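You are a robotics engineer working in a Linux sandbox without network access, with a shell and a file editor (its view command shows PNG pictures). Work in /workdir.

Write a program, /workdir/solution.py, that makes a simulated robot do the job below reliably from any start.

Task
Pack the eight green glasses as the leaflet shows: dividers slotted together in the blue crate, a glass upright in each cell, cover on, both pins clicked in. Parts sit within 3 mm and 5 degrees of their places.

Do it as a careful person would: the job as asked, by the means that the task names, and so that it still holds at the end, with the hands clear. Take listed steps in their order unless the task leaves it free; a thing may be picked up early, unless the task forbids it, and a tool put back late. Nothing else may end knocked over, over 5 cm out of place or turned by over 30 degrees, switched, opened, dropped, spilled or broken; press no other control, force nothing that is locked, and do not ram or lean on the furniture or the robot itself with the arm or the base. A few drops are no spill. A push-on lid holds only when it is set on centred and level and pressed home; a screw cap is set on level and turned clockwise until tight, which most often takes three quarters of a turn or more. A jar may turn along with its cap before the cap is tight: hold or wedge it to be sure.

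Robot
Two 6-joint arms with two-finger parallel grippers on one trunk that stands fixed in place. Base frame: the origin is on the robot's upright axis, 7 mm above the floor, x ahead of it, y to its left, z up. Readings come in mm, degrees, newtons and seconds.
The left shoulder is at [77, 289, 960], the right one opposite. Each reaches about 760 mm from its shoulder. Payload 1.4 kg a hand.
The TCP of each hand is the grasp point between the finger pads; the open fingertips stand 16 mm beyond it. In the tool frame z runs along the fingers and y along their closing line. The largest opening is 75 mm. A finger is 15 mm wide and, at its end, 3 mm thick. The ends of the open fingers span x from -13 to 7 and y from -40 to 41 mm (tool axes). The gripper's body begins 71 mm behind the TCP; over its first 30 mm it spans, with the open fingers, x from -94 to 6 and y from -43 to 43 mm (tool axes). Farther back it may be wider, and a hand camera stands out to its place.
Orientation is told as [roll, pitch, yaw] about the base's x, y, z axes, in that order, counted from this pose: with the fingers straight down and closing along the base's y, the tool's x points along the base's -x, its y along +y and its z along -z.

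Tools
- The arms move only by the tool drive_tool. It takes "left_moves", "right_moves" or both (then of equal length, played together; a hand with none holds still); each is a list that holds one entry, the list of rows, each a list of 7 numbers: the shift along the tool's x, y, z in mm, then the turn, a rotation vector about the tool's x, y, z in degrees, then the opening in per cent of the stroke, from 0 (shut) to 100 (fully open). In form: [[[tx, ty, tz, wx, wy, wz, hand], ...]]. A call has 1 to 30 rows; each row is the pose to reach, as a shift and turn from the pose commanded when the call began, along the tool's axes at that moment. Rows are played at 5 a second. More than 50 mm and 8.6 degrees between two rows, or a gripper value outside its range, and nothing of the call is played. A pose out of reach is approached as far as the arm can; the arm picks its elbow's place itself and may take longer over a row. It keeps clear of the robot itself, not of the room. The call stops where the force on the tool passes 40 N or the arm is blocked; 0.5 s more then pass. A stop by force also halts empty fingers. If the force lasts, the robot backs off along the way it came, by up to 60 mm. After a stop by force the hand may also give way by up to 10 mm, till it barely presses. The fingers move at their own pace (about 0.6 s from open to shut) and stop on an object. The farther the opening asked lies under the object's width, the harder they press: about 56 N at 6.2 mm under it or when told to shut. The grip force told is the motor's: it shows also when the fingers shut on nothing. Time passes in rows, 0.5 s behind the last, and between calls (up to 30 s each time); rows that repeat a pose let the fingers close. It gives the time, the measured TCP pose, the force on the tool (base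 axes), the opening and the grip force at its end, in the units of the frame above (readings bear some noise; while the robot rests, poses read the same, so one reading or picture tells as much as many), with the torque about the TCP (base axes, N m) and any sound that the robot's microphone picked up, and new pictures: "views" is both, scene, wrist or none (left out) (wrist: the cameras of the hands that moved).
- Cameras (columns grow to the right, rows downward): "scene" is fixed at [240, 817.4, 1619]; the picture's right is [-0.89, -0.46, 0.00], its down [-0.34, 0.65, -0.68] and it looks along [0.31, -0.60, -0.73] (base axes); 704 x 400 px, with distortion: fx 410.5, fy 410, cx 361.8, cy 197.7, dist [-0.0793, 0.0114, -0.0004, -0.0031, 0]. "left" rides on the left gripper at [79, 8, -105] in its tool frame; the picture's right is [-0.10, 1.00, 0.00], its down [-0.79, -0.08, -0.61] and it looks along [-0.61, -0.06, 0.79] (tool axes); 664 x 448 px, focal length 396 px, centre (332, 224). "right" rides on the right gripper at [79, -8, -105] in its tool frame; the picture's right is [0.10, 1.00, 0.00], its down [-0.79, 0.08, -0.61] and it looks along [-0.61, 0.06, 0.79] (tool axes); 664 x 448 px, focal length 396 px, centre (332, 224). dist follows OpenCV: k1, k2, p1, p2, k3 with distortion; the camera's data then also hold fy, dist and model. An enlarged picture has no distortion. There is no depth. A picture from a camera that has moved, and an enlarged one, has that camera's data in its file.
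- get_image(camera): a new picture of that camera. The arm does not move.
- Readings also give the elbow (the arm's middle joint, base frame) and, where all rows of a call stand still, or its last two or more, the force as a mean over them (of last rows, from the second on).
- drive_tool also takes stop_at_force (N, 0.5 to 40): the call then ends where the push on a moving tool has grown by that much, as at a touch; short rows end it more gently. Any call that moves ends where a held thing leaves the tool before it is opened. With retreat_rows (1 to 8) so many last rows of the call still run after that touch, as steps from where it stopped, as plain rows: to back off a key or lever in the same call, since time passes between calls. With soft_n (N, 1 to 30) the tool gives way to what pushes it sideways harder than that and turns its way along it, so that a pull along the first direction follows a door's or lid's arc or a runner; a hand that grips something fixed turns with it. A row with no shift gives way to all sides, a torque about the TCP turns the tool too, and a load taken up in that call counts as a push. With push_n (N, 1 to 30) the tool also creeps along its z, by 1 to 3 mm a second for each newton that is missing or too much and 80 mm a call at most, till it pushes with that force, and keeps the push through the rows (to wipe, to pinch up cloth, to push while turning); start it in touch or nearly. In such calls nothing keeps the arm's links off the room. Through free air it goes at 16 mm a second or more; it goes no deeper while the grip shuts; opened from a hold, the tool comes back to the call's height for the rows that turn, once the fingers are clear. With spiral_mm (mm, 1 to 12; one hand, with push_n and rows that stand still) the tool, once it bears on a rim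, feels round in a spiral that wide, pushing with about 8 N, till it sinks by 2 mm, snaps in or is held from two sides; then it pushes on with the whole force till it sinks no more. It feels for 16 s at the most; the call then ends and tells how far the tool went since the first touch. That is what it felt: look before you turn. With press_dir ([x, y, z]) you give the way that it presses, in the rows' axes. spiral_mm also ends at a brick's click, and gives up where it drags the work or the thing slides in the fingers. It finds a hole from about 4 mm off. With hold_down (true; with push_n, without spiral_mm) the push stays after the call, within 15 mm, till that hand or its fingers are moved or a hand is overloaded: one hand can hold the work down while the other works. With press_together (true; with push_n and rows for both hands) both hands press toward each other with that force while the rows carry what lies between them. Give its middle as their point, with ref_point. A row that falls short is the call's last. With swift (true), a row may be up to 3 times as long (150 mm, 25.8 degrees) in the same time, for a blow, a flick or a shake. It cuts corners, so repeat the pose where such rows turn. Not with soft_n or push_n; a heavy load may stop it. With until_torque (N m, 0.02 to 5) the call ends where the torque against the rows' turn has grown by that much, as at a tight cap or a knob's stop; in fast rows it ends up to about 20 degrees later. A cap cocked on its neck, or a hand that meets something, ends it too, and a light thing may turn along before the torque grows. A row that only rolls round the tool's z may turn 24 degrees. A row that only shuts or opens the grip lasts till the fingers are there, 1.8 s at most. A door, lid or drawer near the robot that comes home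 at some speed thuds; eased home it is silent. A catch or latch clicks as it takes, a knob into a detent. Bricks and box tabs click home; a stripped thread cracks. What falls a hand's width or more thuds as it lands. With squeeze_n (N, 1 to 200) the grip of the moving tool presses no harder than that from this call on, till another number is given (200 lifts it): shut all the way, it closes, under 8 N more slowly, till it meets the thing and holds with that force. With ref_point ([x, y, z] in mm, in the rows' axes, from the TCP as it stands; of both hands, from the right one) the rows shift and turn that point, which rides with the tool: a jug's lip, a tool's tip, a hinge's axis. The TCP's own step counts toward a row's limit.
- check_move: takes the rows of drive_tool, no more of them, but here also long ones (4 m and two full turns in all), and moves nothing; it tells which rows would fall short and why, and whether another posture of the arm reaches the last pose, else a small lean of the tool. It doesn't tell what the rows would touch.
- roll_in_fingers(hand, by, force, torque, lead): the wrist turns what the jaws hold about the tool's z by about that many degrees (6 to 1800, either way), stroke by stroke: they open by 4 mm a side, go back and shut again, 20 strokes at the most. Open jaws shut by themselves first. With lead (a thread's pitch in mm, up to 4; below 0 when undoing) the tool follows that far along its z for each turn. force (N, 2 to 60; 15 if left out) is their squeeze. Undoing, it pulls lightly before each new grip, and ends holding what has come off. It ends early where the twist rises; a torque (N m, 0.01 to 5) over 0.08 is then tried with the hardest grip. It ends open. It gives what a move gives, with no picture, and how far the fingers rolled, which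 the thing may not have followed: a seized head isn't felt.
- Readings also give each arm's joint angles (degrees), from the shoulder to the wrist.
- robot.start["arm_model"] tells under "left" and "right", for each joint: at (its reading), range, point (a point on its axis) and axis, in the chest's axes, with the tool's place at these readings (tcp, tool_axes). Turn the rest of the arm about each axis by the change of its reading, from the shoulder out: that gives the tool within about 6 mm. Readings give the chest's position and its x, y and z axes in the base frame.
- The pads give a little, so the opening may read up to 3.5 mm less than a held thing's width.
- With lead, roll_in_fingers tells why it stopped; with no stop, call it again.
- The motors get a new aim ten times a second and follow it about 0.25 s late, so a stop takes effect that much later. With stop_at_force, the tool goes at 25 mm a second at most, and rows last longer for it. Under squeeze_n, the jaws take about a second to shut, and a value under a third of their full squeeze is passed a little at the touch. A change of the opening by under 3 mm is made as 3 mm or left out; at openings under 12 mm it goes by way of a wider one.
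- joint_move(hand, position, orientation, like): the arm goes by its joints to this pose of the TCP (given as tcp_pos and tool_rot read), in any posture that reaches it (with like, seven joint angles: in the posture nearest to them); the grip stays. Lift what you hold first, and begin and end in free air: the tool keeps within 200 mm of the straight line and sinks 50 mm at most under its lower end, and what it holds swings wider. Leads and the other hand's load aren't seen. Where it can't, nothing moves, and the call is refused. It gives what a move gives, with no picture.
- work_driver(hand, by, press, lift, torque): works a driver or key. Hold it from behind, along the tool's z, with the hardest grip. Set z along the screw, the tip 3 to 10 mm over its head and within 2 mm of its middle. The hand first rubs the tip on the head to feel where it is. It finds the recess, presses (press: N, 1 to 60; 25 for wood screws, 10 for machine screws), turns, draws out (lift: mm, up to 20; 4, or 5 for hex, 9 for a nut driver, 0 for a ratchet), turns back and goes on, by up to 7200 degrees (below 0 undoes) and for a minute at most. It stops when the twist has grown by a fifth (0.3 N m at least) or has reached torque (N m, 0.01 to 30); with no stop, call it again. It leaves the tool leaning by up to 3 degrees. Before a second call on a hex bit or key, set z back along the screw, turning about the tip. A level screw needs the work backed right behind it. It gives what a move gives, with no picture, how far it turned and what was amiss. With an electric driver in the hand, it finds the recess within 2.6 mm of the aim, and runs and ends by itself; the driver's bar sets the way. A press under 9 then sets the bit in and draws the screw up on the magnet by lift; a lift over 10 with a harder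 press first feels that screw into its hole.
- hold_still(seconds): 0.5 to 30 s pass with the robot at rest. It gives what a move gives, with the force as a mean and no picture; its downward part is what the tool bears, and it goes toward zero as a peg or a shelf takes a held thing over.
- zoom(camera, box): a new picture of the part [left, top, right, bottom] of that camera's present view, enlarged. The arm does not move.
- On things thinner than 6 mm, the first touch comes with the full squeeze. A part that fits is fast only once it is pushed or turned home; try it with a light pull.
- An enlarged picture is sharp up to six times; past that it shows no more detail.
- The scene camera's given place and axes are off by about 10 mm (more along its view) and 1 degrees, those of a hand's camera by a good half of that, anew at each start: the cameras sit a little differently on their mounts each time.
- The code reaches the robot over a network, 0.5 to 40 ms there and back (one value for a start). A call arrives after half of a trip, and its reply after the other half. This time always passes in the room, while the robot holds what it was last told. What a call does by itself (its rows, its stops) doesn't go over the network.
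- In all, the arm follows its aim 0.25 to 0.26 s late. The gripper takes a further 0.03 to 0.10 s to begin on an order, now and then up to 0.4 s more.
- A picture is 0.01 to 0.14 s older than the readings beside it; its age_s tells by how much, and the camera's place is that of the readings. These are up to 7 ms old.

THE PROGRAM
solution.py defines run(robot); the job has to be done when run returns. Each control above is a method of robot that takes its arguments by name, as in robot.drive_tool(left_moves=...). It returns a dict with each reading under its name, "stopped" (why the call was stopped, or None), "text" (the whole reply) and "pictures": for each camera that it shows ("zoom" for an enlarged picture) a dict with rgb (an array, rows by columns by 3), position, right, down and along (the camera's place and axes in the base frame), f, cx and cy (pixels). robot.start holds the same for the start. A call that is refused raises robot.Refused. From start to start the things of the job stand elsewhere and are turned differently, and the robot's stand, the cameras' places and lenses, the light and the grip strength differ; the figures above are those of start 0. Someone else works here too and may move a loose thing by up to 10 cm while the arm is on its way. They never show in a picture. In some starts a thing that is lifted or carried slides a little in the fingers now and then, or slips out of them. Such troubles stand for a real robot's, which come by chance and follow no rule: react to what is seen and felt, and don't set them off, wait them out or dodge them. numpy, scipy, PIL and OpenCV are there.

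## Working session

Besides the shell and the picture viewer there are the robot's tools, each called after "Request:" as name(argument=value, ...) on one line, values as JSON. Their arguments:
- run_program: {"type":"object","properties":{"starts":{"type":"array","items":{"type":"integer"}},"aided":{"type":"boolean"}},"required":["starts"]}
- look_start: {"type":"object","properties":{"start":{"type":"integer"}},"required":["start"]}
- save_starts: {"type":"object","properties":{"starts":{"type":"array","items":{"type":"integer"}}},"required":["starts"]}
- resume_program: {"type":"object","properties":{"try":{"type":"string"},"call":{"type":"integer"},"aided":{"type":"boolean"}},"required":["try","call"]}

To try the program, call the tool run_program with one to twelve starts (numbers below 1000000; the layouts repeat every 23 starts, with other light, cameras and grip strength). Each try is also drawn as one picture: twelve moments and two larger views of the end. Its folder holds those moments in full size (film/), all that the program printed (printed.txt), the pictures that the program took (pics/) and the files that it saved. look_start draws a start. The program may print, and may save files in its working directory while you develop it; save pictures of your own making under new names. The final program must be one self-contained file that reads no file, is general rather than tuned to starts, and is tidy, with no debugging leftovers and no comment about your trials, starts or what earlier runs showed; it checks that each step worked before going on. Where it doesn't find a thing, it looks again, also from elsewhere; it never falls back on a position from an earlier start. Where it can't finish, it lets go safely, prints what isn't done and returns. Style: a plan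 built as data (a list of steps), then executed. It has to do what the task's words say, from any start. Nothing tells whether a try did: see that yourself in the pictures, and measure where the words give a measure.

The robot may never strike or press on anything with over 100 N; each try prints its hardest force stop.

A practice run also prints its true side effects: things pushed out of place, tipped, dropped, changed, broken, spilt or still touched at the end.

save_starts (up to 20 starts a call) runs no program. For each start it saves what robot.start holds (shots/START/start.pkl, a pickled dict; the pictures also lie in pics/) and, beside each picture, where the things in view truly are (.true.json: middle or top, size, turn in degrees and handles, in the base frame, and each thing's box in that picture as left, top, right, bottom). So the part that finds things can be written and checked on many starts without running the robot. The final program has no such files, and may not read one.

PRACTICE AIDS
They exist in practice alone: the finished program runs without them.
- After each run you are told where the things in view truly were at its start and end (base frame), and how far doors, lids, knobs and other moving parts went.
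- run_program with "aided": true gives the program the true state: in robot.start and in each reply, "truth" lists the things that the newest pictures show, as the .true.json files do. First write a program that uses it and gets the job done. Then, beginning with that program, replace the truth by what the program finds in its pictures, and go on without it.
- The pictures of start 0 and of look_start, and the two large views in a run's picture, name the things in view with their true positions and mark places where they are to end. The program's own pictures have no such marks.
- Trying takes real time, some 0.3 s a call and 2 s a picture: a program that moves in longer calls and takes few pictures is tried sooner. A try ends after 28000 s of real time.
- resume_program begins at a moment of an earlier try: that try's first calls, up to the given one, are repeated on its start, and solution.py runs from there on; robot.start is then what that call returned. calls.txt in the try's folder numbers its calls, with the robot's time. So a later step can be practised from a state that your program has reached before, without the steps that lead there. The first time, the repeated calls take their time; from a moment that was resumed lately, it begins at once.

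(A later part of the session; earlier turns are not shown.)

```bash
cd /workdir && wc -l src/*.py && cat src/i_hands.py
```

```text
    14 src/_head.py
   130 src/a_kin.py
   296 src/b_shapes.py
   168 src/b_things.py
   175 src/c_vision.py
   241 src/d_arm.py
   231 src/e_find.py
   262 src/f_bench.py
   192 src/g_choose.py
   244 src/h_scene.py
   385 src/i_hands.py
    42 src/j_run.py
  2380 total

# ---------------------------------------------------------------- handling

# Where a thing is offered to its seat, one after the other: along the fingers' plane, across it, and turned.
OFFERS = [(0, 0, 0)] * 2 + [sign * np.array(offset) for offset in
                            [(2.5, 0, 0), (0, 2, 0), (2, 2, 0), (2, -2, 0), (5, 0, 0), (0, 0, 0.8), (0, 4.5, 0), (8, 0, 0)]
                            for sign in (0, -1, 1)]
PUSHES = (4, 8, 12, 15, 18, 21, 24, 27, 30, 33, 35)  # N on a pin
SLIDES = [shift(x, 0, z) @ spin(y=pitch) for x, z, pitch in
          [(4, 0, 0), (-4, 0, 0), (8, 0, 0), (-8, 0, 0), (0, 4, 0), (0, 8, 0), (0, -4, 0), (0, 0, 5), (0, 0, -5),
           (0, 0, 10), (0, 0, -10), (0, 4, 5), (0, 4, -5)]]
SWINGS = [spin(y=sign * pitch) for pitch in (16, 23, 32) for sign in (1, -1)]  # a round thing is held at two points only


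def raised(tool, height):
    return shift(z=height) @ tool


def backed_off(tool, distance):
    """The pose from which open fingers go straight down over what they are to grip."""
    return pose(distance * unit(UP - tool[2, 1] * tool[:3, 1])) @ tool


def clicked(arm):
    return 'snap' in arm.heard or 'click' in arm.heard


def skidded(arm, goal):
    return np.hypot(*arm.misses(goal).mean(0)[:2]) > 8


class Packer(Scout):
    """Takes things, carries them and puts them into their seats."""

    def __init__(self, robot):
        super().__init__(robot)
        self.chooser = Chooser(self.bench, list(self.arms.values()))

    def see_held(self, arm, picture):
        """Measures how the thing sits in the fingers."""
        kind = arm.held.kind
        if not arm.holding:
            raise Trouble(f'the {kind.name} has slipped out of the hand')
        shape = self.bench.crate_shape() if kind is CRATE else kind.shape
        found = refit(picture, placed(shape, arm.grasp), arm.tool, 2.5, (1.5, 0.6, 1.5, 1.8, 2, 1.8),
                      SLIDES + SWINGS if kind.round else SLIDES, 0.2)
        if found.share > kind.shares[0] and found.count > 11:
            arm.hold = inverse(arm.tool) @ found.frame @ arm.grasp
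            if found.share > kind.shares[1]:
                arm.grasp = arm.hold

    def opening(self, tool, thing, width):
        """An opening that leaves the fingers as much room outside as inside."""
        gap = gaps(self.bench.blocks([thing]), balls_at(tool[None], gripper_balls(width + SPARE)))[0]
        return width + np.clip(SPARE / 2 + gap, 5, 14)

    def take(self, arm, thing, move):
        """Brings the open fingers down over a thing and grips it."""
        def see_grip(look):
            if not self.see_thing(look, thing, 2.5, 0.3):
                raise Trouble(f'the {kind.name} is not between the fingers')
            return thing.frame @ hold

        kind = thing.kind
        hold, width = kind.holds[move.twin, move.grip], kind.widths[move.grip]
        opening, arm.opening = self.opening(thing.frame @ hold, thing, width), STROKE
        thing.shun(hold)  # until it has worked
        picture = self.bench.peek(arm, backed_off(thing.frame @ hold, 55), thing.hull, kind.aside)
        if not self.see_thing(picture, thing, *((6, 0.55) if thing.looks < 2 else (3, 0.3))):
            raise Trouble(f'the {kind.name} is not where it was')
        arm.opening = opening
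        self.bench.travel(arm, backed_off(thing.frame @ hold, 45))
        arm.settle(backed_off(thing.frame @ hold, 30), (opening - width) / 6)
        arm.slide(thing.frame @ hold, 9)
        if np.linalg.norm(difference(arm.tool, thing.frame @ hold)[:3]) > 9:
            raise Trouble(f'the hand does not get down to the {kind.name}')
        arm.home_in(see_grip, 1.2)
        self.close_on(arm, thing, move)
        thing.qualms, thing.looks = 0.0, 0

    def close_on(self, arm, thing, move):
        """Grips the thing that is between the open fingers."""
        kind, before = thing.kind, arm.tool
        grip, width = kind.grips[move.grip], kind.widths[move.grip]
        for squeeze in (6, 200) if kind.round else (200,):
            arm.grip(0, squeeze_n=squeeze)
            if not max(0.45 * width, width - 4.8) < arm.width < 1.04 * width + 0.9:
                raise Trouble(f'the fingers missed the {kind.name}')
        slip = difference(inverse(grip), inverse(before) @ thing.frame @ kind.twins[move.twin])
        arm.grasp = arm.hold = inverse(grip) @ nudge(slip * [1, 0, 1, 0, 1, 0])
        arm.held, thing.frame, thing.seat = thing, before @ arm.hold, None
        for part in self.bench.packed if kind is CRATE else ():
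            part.seat = kind.twins[move.twin] @ part.seat
        self.bench.vacate(thing)

    def lift(self, arm):
        arm.slide(raised(arm.tool, arm.held.kind.lift), 16)
        self.see_held(arm, arm.picture())

    def regrip(self, arm, move):
        """Stands the held divider beside its rack and grips it anew: edge-on, a slide in the fingers hardly shows."""
        def see_grip(look):  # it may lean on a finger, so the hand follows it only along its length
            seen = refit(look, thing.kind.shape, thing.frame, 5, (4, 1, 0.3, 5, 0.1, 1), SLIDES[:4])
            thing.frame = thing.frame @ shift(difference(thing.frame, seen.frame)[0])
            return thing.frame @ grip

        thing = arm.held
        grip = thing.kind.grips[move.grip]
        frames = np.array([levelled(thing.frame) @ shift(y=y) for y in (-14, 14)])
        frame = frames[gaps(self.bench.blocks([thing]), balls_at(frames @ grip, gripper_balls(12))).argmax()]
        arm.slide(raised(arm.tool, 35))
        self.bench.travel(arm, raised(frame @ grip, thing.kind.lift + 20))
        arm.settle(raised(frame @ grip, 45), 1.5)
        arm.slide(raised(frame @ grip, 5), 6)
        arm.held, rack, thing.frame = None, thing.frame, frame
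        arm.grip(9)
        arm.slide(frame @ grip)
        arm.home_in(see_grip, 2.5)
        self.close_on(arm, thing, move._replace(twin=0))
        self.lift(arm)
        thing.frame = rack

    def let_go(self, arm):
        thing = arm.held
        thing.frame, arm.held = arm.tool @ arm.hold, None
        self.bench.set_crate(self.bench.crate.frame)
        arm.press(0)
        arm.grip(self.opening(arm.tool, thing, arm.width + 1.5))
        arm.slide(backed_off(arm.tool, 50), 16)

    def set_down(self, arm, frame):
        kind = arm.held.kind
        self.bench.travel(arm, raised(frame @ inverse(arm.hold), kind.lift))
        self.see_held(arm, arm.picture())
        arm.settle(raised(frame @ inverse(arm.hold), 20), 1.2, 16)
        arm.slide(raised(frame @ inverse(arm.hold), -6), 5)
        arm.press(2)
        self.let_go(arm)

    def over(self, arm, seat, height, offer=(0, 0, 0)):
        """The tool's pose when what it holds is so high over that seat."""
        frame = self.bench.crate.frame @ shift(z=height) @ seat
        return frame @ shift(*offer[:2]) @ spin(z=offer[2]) @ inverse(arm.hold)

    def height(self, arm, seat):
        """How high the held thing is over its seat."""
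        return (inverse(self.bench.crate.frame @ seat) @ arm.tool @ arm.hold)[2, 3]

    def approach(self, arm, seat):
        """Takes the held thing high over its seat, making sure of the crate on the way."""
        kind, crate = arm.held.kind, self.bench.crate
        for _ in range(2):
            picture = self.bench.peek(arm, self.over(arm, seat, kind.lift), apply(crate.frame, CRATE_POINTS))
            self.see_held(arm, picture)
            if self.see_crate(arm, picture, *((0.8, 0.25) if kind is COVER else (7, 0.55))):
                break
            self.locate_crate(self.use(HANDS[arm.hand == 'left']) if kind is COVER else arm)
            self.use(arm.hand)
        self.bench.travel(arm, self.over(arm, seat, kind.lift))
        arm.settle(self.over(arm, seat, kind.lift - 10), 2.5)

    def align(self, arm, seat, height, offer, within):
        """Sees the held thing and the crate in one picture, and brings the thing to that height over its seat."""
        def see_both(picture):
            self.see_held(arm, picture)
            if arm.held.kind is not COVER and not self.see_crate(arm, picture, 2, 0.4) and height > 1:
                raise Trouble('the crate is not where it was')
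            return self.over(arm, seat, height, offer)

        arm.home_in(see_both, within)

    def lower(self, arm, seat, height, offer):
        """Lowers the held thing gently to that height over its seat; tells whether it got there."""
        for _ in range(2):  # a stretched arm trails far behind at first
            arm.slide(self.over(arm, seat, height, offer), 7)
            if self.height(arm, seat) < height + 8:
                return True
        return False

    def rock(self, arm, seat, offer):
        """Rocks a divider that has turned in the fingers and jams between the crate's walls; tells whether it sank."""
        hold = arm.hold
        heights = -arm.misses(self.over(arm, seat, 0, offer))[:, 2]
        if heights.max() > 35 or np.ptp(heights) > 5:  # it rests on the rim
            return False
        for pitch in (-3, 3, -6, 0):
            arm.hold = hold @ spin(y=pitch * np.sign(inverse(hold)[0, 3]))
            arm.slide(self.over(arm, seat, 0, offer), 7)
            if self.height(arm, seat) < 10:
                return True
        return False

    def offer(self, arm, seat, offer):
        """Lowers the held thing gently into the mouth of its seat; tells whether it went in."""
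        kind = arm.held.kind
        for height in (kind.entry + 6, kind.entry - 14, 10)[:3 if kind.entry > 20 else 1]:
            if not (self.lower(arm, seat, height, offer) or kind in (LONG, SHORT) and self.rock(arm, seat, offer)):
                return False
            if height > kind.entry:
                self.align(arm, seat, kind.entry + 4, offer, 1.5 if kind is GLASS else 0.8)
        if kind is GLASS:  # nothing guides it to the middle of its cell
            self.align(arm, seat, 0.7, (0.9, 0, 0), 0.6)
        elif kind is PIN:  # pressed this far, it stands firmly enough for the last push
            arm.slide(self.over(arm, seat, 0, offer), 7)
            for force in PUSHES[:3]:
                arm.press(force, self.over(arm, seat, 0, offer))
                if skidded(arm, self.over(arm, seat, 0, offer)) and not clicked(arm):
                    return False
        else:
            arm.slide(self.over(arm, seat, -3, offer), 7)
            arm.press(4)
        return self.height(arm, seat) < {GLASS: 7, COVER: 3, PIN: 6}.get(kind, 14) or clicked(arm)

    def insert(self, arm, seat, move):
        """Offers the held thing to its seat till it goes in, and leaves it there."""
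        thing, arm.heard, in_place = arm.held, '', False
        for count, offer in enumerate(OFFERS[:8] if thing.kind is GLASS else OFFERS):
            try:
                if count > 1 and not any(offer) and thing.kind in (LONG, SHORT) and not self.bench.strays(thing.kind):
                    self.regrip(arm, move)
                if not (any(offer) and in_place):
                    self.approach(arm, seat)
                if self.offer(arm, seat, offer):
                    break
                in_place = True
            except Trouble:
                in_place = False
                if not arm.holding:
                    raise
            arm.slide(raised(arm.tool, max(thing.kind.entry + 8 - self.height(arm, seat), 8)))
        else:
            thing.qualms = 3.0 * (np.arange(len(thing.kind.grips)) == move.grip)
            raise Trouble(f'the {thing.kind.name} does not go into its seat')
        self.leave_in(arm, seat)

    def leave_in(self, arm, seat):
        """Lets go of a thing in its seat and checks how it sits."""
        thing = arm.held
        self.let_go(arm)
        thing.seat, thing.clicked = seat, clicked(arm)
        self.bench.set_crate(self.bench.crate.frame)
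        self.confirm(arm, thing)

    def ease_cover_down(self):
        """Wiggles a cover that is pinned at one end and has sprung onto the crate's rim at the other."""
        self.search(COVER)
        cover, seat = self.chooser.next_of(COVER)
        move, _ = self.chooser.route(cover, cover.frame)
        arm = self.use(HANDS[move.arm])
        self.take(arm, cover, move)
        seat = facing(seat, inverse(self.bench.crate.frame) @ cover.frame)
        with contextlib.suppress(Trouble):
            for x, y, _ in [*ring([(0, 5)]), (0, 0, 0)]:
                arm.slide(self.over(arm, seat, -2, (x, y, 0)), 4)
        self.leave_in(arm, seat)

    def click_in(self, pin):
        """Presses with the shut fingertips on the head of a pin that stands in its hole, till it clicks."""
        def see_head(look):
            if not self.see_crate(arm, look, 2, 0.3):
                raise Trouble('the crate is not where it was')
            return raised(pose(askew) @ pin.frame @ touch, 13)

        bench = self.bench
        which, touch = self.chooser.push(pin)
        arm = self.use(HANDS[which])
        arm.opening = STROKE
        picture = bench.peek(arm, raised(pin.frame @ touch, 45), np.r_[pin.hull, apply(bench.crate.frame, CRATE_POINTS)])
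        if not self.see_crate(arm, picture, 7):
            picture = self.locate_crate(arm)
        askew = (self.confirm(arm, pin, picture) - pin.frame)[:3] @ [0, 0, PIN_LENGTH, 1] * [1, 1, 0]
        askew -= np.clip(askew, -1.5, 1.5)
        arm.opening, arm.heard = 0, ''
        bench.travel(arm, raised(pose(askew) @ pin.frame @ touch, 30))
        arm.slide(raised(pose(askew) @ pin.frame @ touch, 16))
        arm.home_in(see_head, 0.8)
        arm.slide(pose(askew) @ pin.frame @ touch, 5)
        with contextlib.suppress(Trouble):  # as the pin snaps home, the hand may be stopped
            for force in PUSHES:
                arm.press(force, pin.frame @ touch)
                if clicked(arm) or force > 8 and skidded(arm, pin.frame @ touch):
                    break
            arm.press(4)
        pin.clicked = clicked(arm)
        arm.slide(raised(arm.tool, 40))

    def rake(self, arm, glass):
        """Rolls a glass that lies too far off to be gripped toward the arm, under the shut fingers."""
        x, y, _ = glass.middle - ARM_FOOT[arm.hand]
        top = pose(glass.middle + UP * GLASS_RADIUS) @ spin(z=math.degrees(math.atan2(y, x)))
        slant = grips([(0, 0)], [72])[0] @ spin(z=70)
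        overlap = max((reach for reach in range(8, 22, 2) if arm.reach(top @ shift(reach - 15) @ slant)[1] > 3), default=0)
        if not overlap:
            raise Trouble('a glass has rolled out of reach')
        arm.opening = 0
        self.bench.travel(arm, top @ shift(-50, 0, 35) @ slant)
        arm.settle(top @ shift(overlap - 15, 0, 18) @ slant, 2)
        arm.slide(top @ shift(overlap - 15, 0, -2) @ slant, 5)
        arm.slide(top @ shift(-40, 0, 0) @ slant, 10)
        arm.slide(top @ shift(-60, 0, 50) @ slant)
        self.bench.lose(glass, glass.frame)

    def carry(self, kind):
        """Brings one thing of this kind into a seat, if need be by way of stopovers at which it is gripped anew."""
        bench = self.bench
        thing, seat = self.chooser.next_of(kind)
        for _ in range(4):
            goal = bench.crate.frame @ seat
            if thing.seat is None and not self.inspect(self.use(self.chooser.likely_hand(thing, goal)), thing):
                break
            if kind is GLASS and tilt(thing.frame) > 45 and self.chooser.strains(kind, thing.frame).min() >= NEVER:
                self.rake(self.busy, thing)
                break
            move, frame = self.chooser.route(thing, goal)
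            arm = self.use(HANDS[move.arm])
            if kind is COVER:  # it will veil the crate, so that is measured beforehand
                tool = raised(goal @ kind.holds[move.goal_twin, move.grip], kind.lift)
                if not self.see_crate(arm, bench.peek(arm, tool, apply(bench.crate.frame, CRATE_POINTS)), 7):
                    self.locate_crate(arm)
                    break
            self.take(arm, thing, move)
            self.lift(arm)
            if frame is goal:
                self.insert(arm, seat @ kind.twins[move.goal_twin], move)
                break
            self.set_down(arm, frame @ kind.twins[move.goal_twin])

    def move_crate(self):
        """Moves the crate, while it is still light, to where it is easier to pack; tells whether that was needed."""
        bench = self.bench
        better = not any(thing.kind is GLASS for thing in bench.packed) and self.chooser.crate_move()
        if better:
            move, frame = better
            arm = self.use(HANDS[move.arm])
            before = bench.crate.frame
            self.locate_crate(arm)
            if np.linalg.norm(difference(before, bench.crate.frame)) < 8:
                self.take(arm, bench.crate, move)
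                self.lift(arm)
                self.set_down(arm, frame @ CRATE.twins[move.goal_twin])
                self.locate_crate(arm)
        return bool(better)

    def fill(self, kind):
        """One more step toward having a thing in each seat of its kind; tells whether all are seen to be there."""
        bench = self.bench
        proud = [pin for pin in bench.packed if pin.kind is PIN and not pin.clicked]
        if kind is PIN and bench.vacant(COVER):
            self.ease_cover_down()
        elif proud:
            self.click_in(proud[0])
            self.confirm(self.busy, *bench.of(COVER))
        elif bench.vacant(kind):
            self.search(kind)
            if not self.move_crate():
                self.carry(kind)
        else:
            picture = self.locate_crate(self.busy)
            for thing in bench.of(kind) if kind.round else ():
                self.confirm(self.busy, thing, picture)
            return not bench.vacant(kind)
        return False

    def recover(self):
        """Frees the working hand after a mishap: what it still holds goes back to where it was taken from."""
        arm = self.busy
        if arm is None:
            return
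        if not arm.holding:
            if arm.held:
                self.bench.lose(arm.held, arm.tool @ arm.hold)
                self.robot.hold_still(seconds=4)
            arm.held = None
            arm.grip(min(max(arm.width + 6, 12), STROKE))
        if arm.tool[2, 3] < self.bench.table + 150:
            arm.slide(raised(arm.tool, 45))
        if arm.held:
            self.set_down(arm, arm.held.frame)

    def clear_hands(self):
        if self.busy and self.busy.held:
            self.recover()
        for arm in self.arms.values():
            self.rest(arm)
        return True
```

```bash
cd /workdir && cat src/d_arm.py && cat exp/dev.py && cat exp/e_jolt.py
```

```text
# ---------------------------------------------------------------- one arm

class Trouble(Exception):
    """A step did not go as planned."""


STIFFNESS = np.radians([80.0, 80.0, 80.0, 10.0, 10.0, 10.0])  # N m per degree
FRICTION = np.array([0.24, 0.33, 0.22, 0.16, 0.18, 0.18])  # degrees by which each joint trails its command
PLAY = 0.14  # degrees to either side by which the first joint's motor turns before the arm follows
# What makes the hand lie elsewhere than it is read: the foot's shift and tilt, the joints' offsets,
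# the sag of three joints under their load, the first joint's play and the fingers' seat.
USUAL_ERRORS = np.r_[np.zeros(11), 0.03, 0.05, 0.25, -1.0, np.zeros(6)]
ERROR_SPREAD = np.r_[[5.0] * 3, [0.6] * 2, [1.0] * 3, [3.0] * 3, 0.02, 0.03, 0.15, 0.25, [1.0] * 3, [0.4] * 3]
Sighting = namedtuple('Sighting', 'joints lag crate weight')


def weight_torques(hand, joints):
    """The arm's own weight on shoulder, elbow and wrist, in N m."""
    _, at, axes = chain(hand, joints)
    places = np.array([(at[1] + at[2]) / 2, (at[2] + at[3]) / 2, 0.25 * at[3] + 0.75 * at[4] - 55 * axes[4],
                       at[4] + 55 * axes[5]])
    weights = np.array([1.47, 0.98, 0.47, 1.1]) * 0.00981
    out = np.array([axes[1, 1], -axes[1, 0], 0.0])
    return np.array([weights[k:] @ (places[k:] - at[k + 1]) @ out for k in range(3)])


def true_pose(hand, joints, lag, errors):
    true = joints + errors[5:11] + np.clip(lag, -0.35, 0.35) * np.r_[errors[14], [-0.08] * 5]
    true[1:4] += errors[11:14] * weight_torques(hand, joints)
    foot = pose(ARM_FOOT[hand] + errors[:3], turn((errors[3], errors[4], 0))) @ pose(-ARM_FOOT[hand])
    return foot @ forward(hand, true) @ nudge(errors[15:])


def camera_pose(data):
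    left, _, right = np.linalg.svd(np.array([data['right'], data['down'], data['along']]).T)
    return pose(data['position'], left @ right)


def eased(length):
    """Shares of a way that is `length` full rows long, with a gentle start and end."""
    steps = np.r_[0.4, np.ones(max(0, math.ceil(length - 1.1))), 0.5, 0.2] if length > 0.6 else np.ones(1)
    return np.cumsum(steps) / steps.sum()


class Arm:
    """Moves one hand to true poses in the room and takes its pictures."""

    def __init__(self, robot, hand):
        self.robot, self.hand = robot, hand
        self.errors, self.room = USUAL_ERRORS.copy(), np.eye(4)
        self.heard, self.bearing = '', 0.0
        self.read(robot.start)
        self.aim, self.opening = self.reading, self.width
        self.told_mount = inverse(self.reading) @ camera_pose(robot.start['pictures'][hand])
        self.mount = self.told_mount
        self.greys = []
        self.held = None
        self.grasp = self.hold = np.eye(4)  # the held thing's pose in the hand: as last seen well, and as last seen

    def read(self, reply):
        self.reading = pose(reply[self.hand + '_tcp_pos'], axes_of(reply[self.hand + '_tool_rot']))
        self.width = reply[self.hand + '_gripper_width']
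        self.posture = reply[self.hand + '_joint angles']
        self.heard += reply.get('text', '')
        self.bearing = np.clip(self.bearing, self.joints[0] - PLAY, self.joints[0] + PLAY)

    @property
    def joints(self):
        return backward(self.hand, self.reading)[0]

    @property
    def lag(self):
        """How far the first joint trails its motor, and the other motors their commands."""
        joints = self.joints
        return np.r_[joints[0] - self.bearing, backward(self.hand, self.aim)[0][1:] - joints[1:]]

    @property
    def tool(self):
        return self.room @ true_pose(self.hand, self.joints, self.lag, self.errors)

    @property
    def holding(self):
        return self.held is not None and self.width > 0.4 * self.held.kind.widths.min()

    def tool_at(self, joints):
        return self.room @ true_pose(self.hand, joints, np.zeros(6), self.errors)

    def reach(self, tools):
        """Roughly the joints for many true poses, and the room left to the arm's limits."""
        foot = self.room @ pose(ARM_FOOT[self.hand] + self.errors[:3], turn((*self.errors[3:5], 0)))
        offsets = self.errors[5:11] + np.r_[0, self.errors[11:14] * [10, 5, 0.5], 0, 0]
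        return backward(self.hand, pose(ARM_FOOT[self.hand]) @ inverse(foot) @ tools, offsets)

    def joints_for(self, goal):
        joints = self.reach(goal)[0]
        for _ in range(3):
            joints = joints + self.reach(goal)[0] - self.reach(self.tool_at(joints))[0]
        return joints

    def relax(self):
        """Commands the pose at which the hand is; after that the commanded pose is known exactly."""
        self.aim = self.reading
        with contextlib.suppress(self.robot.Refused):
            self.read(self.robot.joint_move(hand=self.hand, position=self.aim[:3, 3].tolist(),
                                            orientation=rpy_of(self.aim).tolist(), like=list(self.posture)))

    def play(self, aims, **options):
        """Commands these poses, one to a row."""
        path = [self.aim]
        for aim in aims:
            start, step = path[-1], difference(path[-1], aim)
            parts = max(1, math.ceil(max(np.linalg.norm(step[:3]) / 48, np.linalg.norm(step[3:]) / 8.3)))
            path += [start @ nudge(step * (k + 1) / parts) for k in range(parts)]
        opening = float(np.clip(100 * self.opening / STROKE, 0, 100))
        for first in range(1, len(path), 30):
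            rows = [difference(self.aim, aim).tolist() + [opening] for aim in path[first:first + 30]]
            reply = self.robot.drive_tool(**{self.hand + '_moves': [rows]}, **options)
            self.read(reply)
            self.aim = path[first:first + 30][-1]
            if reply['stopped'] or 'out of reach' in reply['text']:
                self.relax()
                if reply['stopped']:
                    raise Trouble(f'the {self.hand} arm was stopped: {reply["stopped"]}')
                break

    def give(self, joints, force, point=(0, 0, 0)):
        """How far the commands must lead the joints for this point of the tool to exert that force."""
        tool, at, axes = chain(self.hand, joints)
        return np.cross(axes, apply(tool, point) - at) @ force / 1000 / STIFFNESS

    def follow(self, way, **options):
        if self.held:
            middle = apply(self.hold, self.held.kind.middle)
            way = [joints + self.give(joints, UP * self.held.kind.weight, middle) for joints in way]
        self.play([forward(self.hand, joints) for joints in way], **options)

    def slide(self, goal, pace=12.0):
        """Goes straight to a true pose, `pace` mm a row, leading each joint by its friction."""
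        start = self.tool
        step = difference(start, goal)
        length = max(np.linalg.norm(step[:3]) / pace, np.linalg.norm(step[3:]) / 5)
        way = np.array([self.joints_for(start @ nudge(step * share)) for share in (0, *eased(length))])
        self.follow(way[1:] + np.clip((way[1:] - way[0]) / 0.1, -1, 1) * FRICTION)

    def misses(self, goal):
        """How far the hand, or each point of what it holds, is from where it would be at this pose."""
        points = apply(self.hold, self.held.kind.hull) if self.held else [(0, 0, 10)]
        return apply(goal, points) - apply(self.tool, points)

    def near(self, goal, within):
        misses = self.misses(goal)
        return np.hypot(*misses.T[:2]).max() < within and abs(misses[:, 2].mean()) < 1.5 * within

    def settle(self, goal, within=0.8, pace=12.0):
        """Goes to a true pose in free air until it is that near to it."""
        extra = np.zeros(3)
        for attempt in range(7):
            if self.near(goal, within + 0.08 * attempt):
                break
            extra += 0.4 * np.clip(self.misses(goal).mean(0), -3, 3) * (attempt > 0)
            self.slide(pose(extra) @ goal, pace)

    def home_in(self, see_goal, within):
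        """Looks and corrects until a picture shows the hand at the goal that `see_goal` finds in it."""
        for attempt in range(4):
            goal = see_goal(self.picture())
            if self.near(goal, within * (1.2 + 0.3 * attempt)):
                break
            self.settle(goal, within)
            if not self.near(goal, within + 2):  # something is in the way
                break

    def press(self, force, over=None):
        """Presses straight down with about this force, where the hand is or else right over that pose."""
        joints = self.joints if over is None else self.joints_for(shift(z=(self.tool - over)[2, 3]) @ over)
        lead = self.give(joints, -UP * force, (0, 0, 10))
        start, end = backward(self.hand, self.aim)[0], joints + lead + np.clip(lead, -FRICTION, FRICTION)
        self.follow([start + (end - start) * share for share in (*eased(abs(end - start).max() / 1.2), 1)])

    def grip(self, width, **options):
        rows = 2 + int(abs(width - self.width) / 20)
        self.opening = width
        self.play([self.aim] * rows, **options)

    def picture(self):
        data = self.robot.get_image(camera=self.hand)['pictures'][self.hand]
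        self.reading = camera_pose(data) @ inverse(self.told_mount)
        grey = np.median(np.asarray(data['rgb'])[-10:, 260:400].reshape(-1, 3), 0) + 1.0  # the gripper's body
        self.greys.append(grey / grey.mean())
        picture = Picture(data, self.tool @ self.mount, 1 / np.median(self.greys, 0))
        picture.hide([apply(self.tool, hull) for hull in gripper_hulls(self.width)])
        return picture

    def find_fingers(self):
        """Learns from the open fingers' outline how the camera sits on the hand."""
        picture = self.picture()
        picture.eye, picture.clear[:] = self.told_mount, 1
        edges = finger_edges(self.width)
        for offset in sorted(lattice(*box(15, 15, -10, 10), 5), key=np.linalg.norm):
            guess = pose(self.told_mount[:3, :3] @ (offset * [1, 1, 2]))
            found = fit([picture], lambda eye: edges, guess, (8, 8, 8, 0.3, 0.3, 0.3), (16, 10, 6, 3, 2))
            if found.share > 0.82:
                self.mount = inverse(found.frame) @ self.told_mount
                return True
        return False

    def sighting(self, seen, spread):
        """A record of the crate's pose in the camera's frame, from where the arm is now."""
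        spread = spread * 0.5 + np.diag([0.3, 0.3, 0.3, 0.06, 0.06, 0.06]) ** 2
        return Sighting(self.joints, self.lag, self.mount @ seen, np.linalg.cholesky(np.linalg.inv(spread)).T)

    def calibrate(self, sightings):
        """Finds the arm's errors with which all sightings show one level crate; gives it and their misses."""
        def seen(errors):
            return [true_pose(self.hand, s.joints, s.lag, errors) @ s.crate for s in sightings]

        first = levelled(seen(self.errors)[-1])

        def crate(x):
            return first @ nudge([*x[-4:-1], 0, 0, x[-1]])

        def misses(x):
            return [difference(facing(crate(x), frame), frame) for frame in seen(USUAL_ERRORS + x[:-4] * ERROR_SPREAD)]

        def cost(x):
            return np.concatenate([s.weight @ miss for s, miss in zip(sightings, misses(x))] + [x[:-4]])

        def lengths(costs):
            return np.linalg.norm(costs[:6 * len(sightings)].reshape(-1, 6), axis=1)

        x = np.r_[(self.errors - USUAL_ERRORS) / ERROR_SPREAD, np.zeros(4)]
        for robust in (False, False, True, True):
            now = cost(x)
            slopes = np.array([(cost(x + step) - now) / 0.01 for step in 0.01 * np.eye(len(x))]).T
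            trust = np.ones(len(now))
            if robust:
                trust[:6 * len(sightings)] = np.repeat(1 / np.hypot(1, lengths(now) / 5), 6)
            x -= np.linalg.lstsq(slopes * trust[:, None], now * trust, rcond=None)[0]
        self.errors = USUAL_ERRORS + x[:-4] * ERROR_SPREAD
        return crate(x), lengths(cost(x))


# ======== development harness (not part of the final program)
import pickle, time, sys, traceback
np.set_printoptions(precision=1,suppress=True,linewidth=220)
DEV=dict(pics=[],calls=[],truth=None,t=0.,n=0,marks=[])
def say(*a): print('[%d %.0fs p%d]'%(DEV['n'],DEV['t'],len(DEV['pics'])-1),*a,flush=True)
DROP=dict(rows=None)
def maybe_drop(robot,name,kw):
    if DROP['rows'] is None or name!='drive_tool' or not JOB.busy.held: return
    a=JOB.busy; key=a.hand+'_moves'; rows=[list(r) for r in kw[key][0]]; k=DROP['rows']
    if k>=len(rows): DROP['rows']-=len(rows); return
    DROP['rows']=None; rows=(rows+rows[-1:]*3)[:k+3]
    for r in rows[k:]: r[6]=min(100,(a.width+9)/.75)
    robot.drive_tool(**{key:[rows]}); DEV['n']+=1; r=robot.drive_tool(**{key:[[[0]*7]*3]}); say('NOTE practice drop'); return {**r,'stopped':'the held thing left the tool'}
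class Rec:
    def __init__(s,robot): s.r=robot; s.start=robot.start; s.Refused=robot.Refused; DEV['truth']=robot.start.get('truth')
    def __getattr__(s,name):
        def f(**kw):
            DEV['n']+=1
            try: r=maybe_drop(s.r,name,kw) or getattr(s.r,name)(**kw)
            except s.Refused as e: say('REFUSED',name,e); raise
            DEV['t']=r.get('time_s',DEV['t'])
            if r.get('pictures'): DEV['truth']=r.get('truth')
            DEV['calls'].append((name,kw,{k:v for k,v in r.items() if k not in('pictures','truth')}))
            extra=[l for l in r.get('text','').split('\n') if l and not l.startswith(('time_s','left_','right_','chest')) and 'joints allow' not in l and (r.get('stopped') or 'stops so far' not in l)]
            if name in('drive_tool','joint_move','hold_still') and (extra or r.get('stopped')): say('TEXT',name,r.get('stopped'),' | '.join(extra)[:300])
            return r
        return f
_picture=Arm.picture
def _pic(self,box=None):
    p=_picture(self); p.k=len(DEV['pics'])
    DEV['pics'].append(dict(cam=self.hand if box is None else 'zoom',hand=self.hand,eye=p.eye.copy(),gains=p.gains,f=p.focal,c=p.centre,clear=cv2.imencode('.png',p.clear)[1],truth=DEV['truth'],
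        tool=self.tool,hold=self.hold.copy(),held=self.held and self.held.kind.name,width=self.width,n=DEV['n'],t=DEV['t']))
    return p
Arm.picture=_pic
_cal=Arm.calibrate
def _calib(self,S):
    C,m=_cal(self,S)
    if len(S)>=10 or m.max()>9: say('cal',self.hand,C[:3,3],'%.1f'%heading(C),m,self.errors if len(S)>=10 else '')
    return C,m
Arm.calibrate=_calib
def true_things(name): return [t for t in DEV['truth'] or [] if name in t['name']]
NAMES={LONG:'long div',SHORT:'short div',COVER:'cover',GLASS:'dessert',PIN:'pin',CRATE:'blue glass',HOLDER:'holder'}
def true_in_crate(kind,near):
    c=true_things('blue glass'); T=true_things(NAMES[kind])
    if not c or not T: return None
    C=facing(pose((*c[0]['centre'][:2],c[0]['foot_top_z'][0]),turn((0,0,c[0]['yaw']))),JOB.bench.crate.frame)
    return min((np.r_[apply(inverse(C),(*t['centre'][:2],t['foot_top_z'][0]))-near,t['tilt']] for t in T),key=lambda d:np.linalg.norm(d[:3]))
_refit=refit
def refit(picture,shape,guess,*a):
    f=_refit(picture,shape,guess,*a); who=sys._getframe(1).f_code.co_name
    if who.startswith(('<','find')): return f
    say('  fit',who,'%.2f'%f.share,f.count,difference(guess,f.frame))
    e=shape(apply(inverse(f.frame),picture.eye[:3,3])); DEV.setdefault('fits',[]).append((getattr(picture,'k',None),who,Edges(*(np.float32(c) if c.ndim>1 else c for c in e))._asdict(),f.frame,guess)); return f
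def traced(cls,name,before=None,after=None):
    old=getattr(cls,name)
    def new(self,*a,**k):
        if before: say(name.upper(),*before(self,*a,**k))
        r=old(self,*a,**k)
        w=after and after(self,r,*a,**k)
        if w: say(name,'->',*w)
        return r
    setattr(cls,name,new)
def snapshot():
    B=JOB.bench; K=lambda t:B.things.index(t) if t in B.things else None
    DEV.setdefault('states',{})[DEV['n']]=pickle.dumps(dict(things=[(t.kind.name,{k:v for k,v in vars(t).items() if k not in('kind','shape')}) for t in B.things],bench={k:([tuple(b) for b in v] if k=='clutter' else v) for k,v in vars(B).items() if k not in('things','bare','fallen')},
        arms={h:({k:v for k,v in vars(a).items() if k not in('robot','held')},K(a.held)) for h,a in JOB.arms.items()},busy=JOB.busy and JOB.busy.hand)); DEV['bare']=np.float32(B.bare); return 'call %d cpu %.0f'%(DEV['n'],time.process_time())
def restore(J,D,n):
    S=pickle.loads(D['states'][n]); B=J.bench; vars(B).update(S['bench']); B.clutter=[Block(*b) for b in B.clutter]; B.bare=D['bare']; B.things=[]
    if 'back' not in S['bench']: b=B.clutter.pop(0); B.back=b.frame@shift(-b.half[0],0,-b.half[2])
    for name,v in S['things']: t=Thing([k for k in NAMES if k.name==name][0],v['frame']); vars(t).update(v); B.things.append(t)
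    for h,(v,k) in S['arms'].items(): vars(J.arms[h]).update(v); J.arms[h].held=None if k is None else B.things[k]
    J.busy=S['busy'] and J.arms[S['busy']]
_init=Packer.__init__
def _newinit(self,robot):
    global JOB
    JOB=self
    if 'RESUME' in globals():
        def apart(r):
            T=[d for d in pickle.load(open('/workdir/runs/%s/dev.pkl'%r[0],'rb'))['pics'] if d['n']<=r[1]][-1]['truth']
            return np.mean([min(np.linalg.norm(np.subtract(a['centre'],b['centre'])) for b in T) for a in robot.start['truth']])
        run_,n=min(RESUME,key=apart); print('resumed',run_,n); robot.start={**pickle.load(open('/workdir/shots/0/start.pkl','rb'))}; _init(self,robot); restore(self,pickle.load(open('/workdir/runs/%s/dev.pkl'%run_,'rb')),n); DEV['n']=n; del PLAN[:2]
    else: _init(self,robot)
Packer.__init__=_newinit
traced(Packer,'carry',lambda s,k:(k.name,len(s.bench.vacant(k)),snapshot()))
traced(Chooser,'route',lambda s,t,g:(snapshot(),))
traced(Chooser,'crate_move',lambda s:(snapshot(),[(k.name[:5],len(s.bench.of(k))) for k in FINDERS]),lambda s,r:(r and (int(r[0].arm),difference(s.bench.crate.frame,facing(r[1],s.bench.crate.frame))),))
traced(Packer,'take',lambda s,a,t,m:(a.hand,t.kind.name,t.middle,'tilt %.0f lean %.0f cost %.1f grip'%(tilt(t.frame),180-tilt(t.frame@t.kind.holds[m.twin,m.grip]),m.cost),m.grip),lambda s,r,a,t,m:('width',a.width,'lag',a.lag))
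traced(Packer,'insert',None,lambda s,r,a,seat,m:('TRUE',[true_in_crate(k,seat[:3,3]) for k,ss in SEATS.items() if any(np.allclose(x[:3,3],seat[:3,3]) for x in ss)]))
traced(Packer,'offer',None,lambda s,r,a,seat,o:(r,o,'%.1f'%s.height(a,seat)))
traced(Packer,'click_in',lambda s,p:(snapshot(),),lambda s,r,p:(s.busy.hand,'lean %.0f'%(180-tilt(s.busy.tool)),p.clicked,true_in_crate(PIN,p.seat[:3,3])))
traced(Arm,'press',None,lambda s,r,f,o=None:(f,s.tool[:3,3],DEV['calls'][-1][2].get(s.hand+'_ft_force')) if f>4 else None)
traced(Scout,'locate_crate',lambda s,a:(a.hand,),lambda s,r,a:(s.bench.crate.frame[:3,3],heading(s.bench.crate.frame)))
def held_error(s,r,a,p):
    F=inverse(s.bench.crate.frame)@a.tool@a.hold; c=true_things('blue glass'); T=true_things(NAMES[a.held.kind]); m=apply(F,a.held.kind.middle)
    if not c or not T: return ('width',a.width)
    C=facing(pose((*c[0]['centre'][:2],c[0]['foot_top_z'][0]),turn((0,0,c[0]['yaw']))),s.bench.crate.frame)
    t=min(T,key=lambda t:np.linalg.norm(apply(inverse(C),t['centre'])-m))
    return 'width',a.width,'true-est',apply(inverse(C),t['centre'])-m,'yaw %.1f tilt %s/%.1f'%(wrap(t['yaw']-c[0]['yaw']-heading(F),90),t['tilt'],tilt(F))
traced(Packer,'see_held',None,held_error)
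traced(Packer,'rock',lambda s,a,seat,o:('%.1f'%s.height(a,seat),'%.3f'%(inverse(s.bench.crate.frame)@a.tool@a.hold)[2,0]),lambda s,r,a,seat,o:(r,'%.1f'%s.height(a,seat)))
traced(Packer,'regrip',lambda s,a,m:())
traced(Packer,'set_down',lambda s,a,f:(f[:3,3],))
import builtins
def print(*a,**k):
    builtins.print(*a,**k)
    if a and isinstance(a[0],Exception) and not isinstance(a[0],Trouble): builtins.print('UNEXPECTED',traceback.format_exc())
_run=globals().get('run')
def run(robot):
    old=sys.stdout; sys.stdout=open('out.txt','w'); t=time.process_time()
    try: (globals().get('experiment') or _run)(Rec(robot))
    except Exception: traceback.print_exc(file=sys.stdout); print(traceback.format_exc().split("\n")[-2],file=old)
    finally:
        say('cpu %.0f'%(time.process_time()-t)); pickle.dump(DEV,open('dev.pkl','wb')); sys.stdout.close(); sys.stdout=old

def experiment(robot):
    def show(tag):
        T=robot.get_image(camera='right')['truth']
        print(tag,sorted(tuple(t['centre'])+(t['yaw'],t['tilt']) for t in T if 'dessert' in t['name'] and t['centre'][1]<200),[(t['centre'],t['tilt'],t['foot_top_z']) for t in T if 'blue glass' in t['name'] or 'pin' in t['name'] and t['centre'][1]>0])
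    def grip(p,n=2,**k): return robot.drive_tool(left_moves=[[[0]*6+[p]]*n],**k)
    for p in ([400,0,900],[390,-50,900],[380,-100,900],[350,-150,920]):
        try: robot.joint_move(hand='right',position=p,orientation=[0,-10,70]); break
        except robot.Refused: pass
    show('start')
    robot.hold_still(seconds=2); show('wait')
    for f in (45,35,25,15,8,3):
        r=grip(0,squeeze_n=f); show(('soft',r['left_ft_force'],r['left_gripper_force'],r['left_gripper_width']))
    r=grip(40); show(('open',r['left_ft_force'],r['left_gripper_width']))
```

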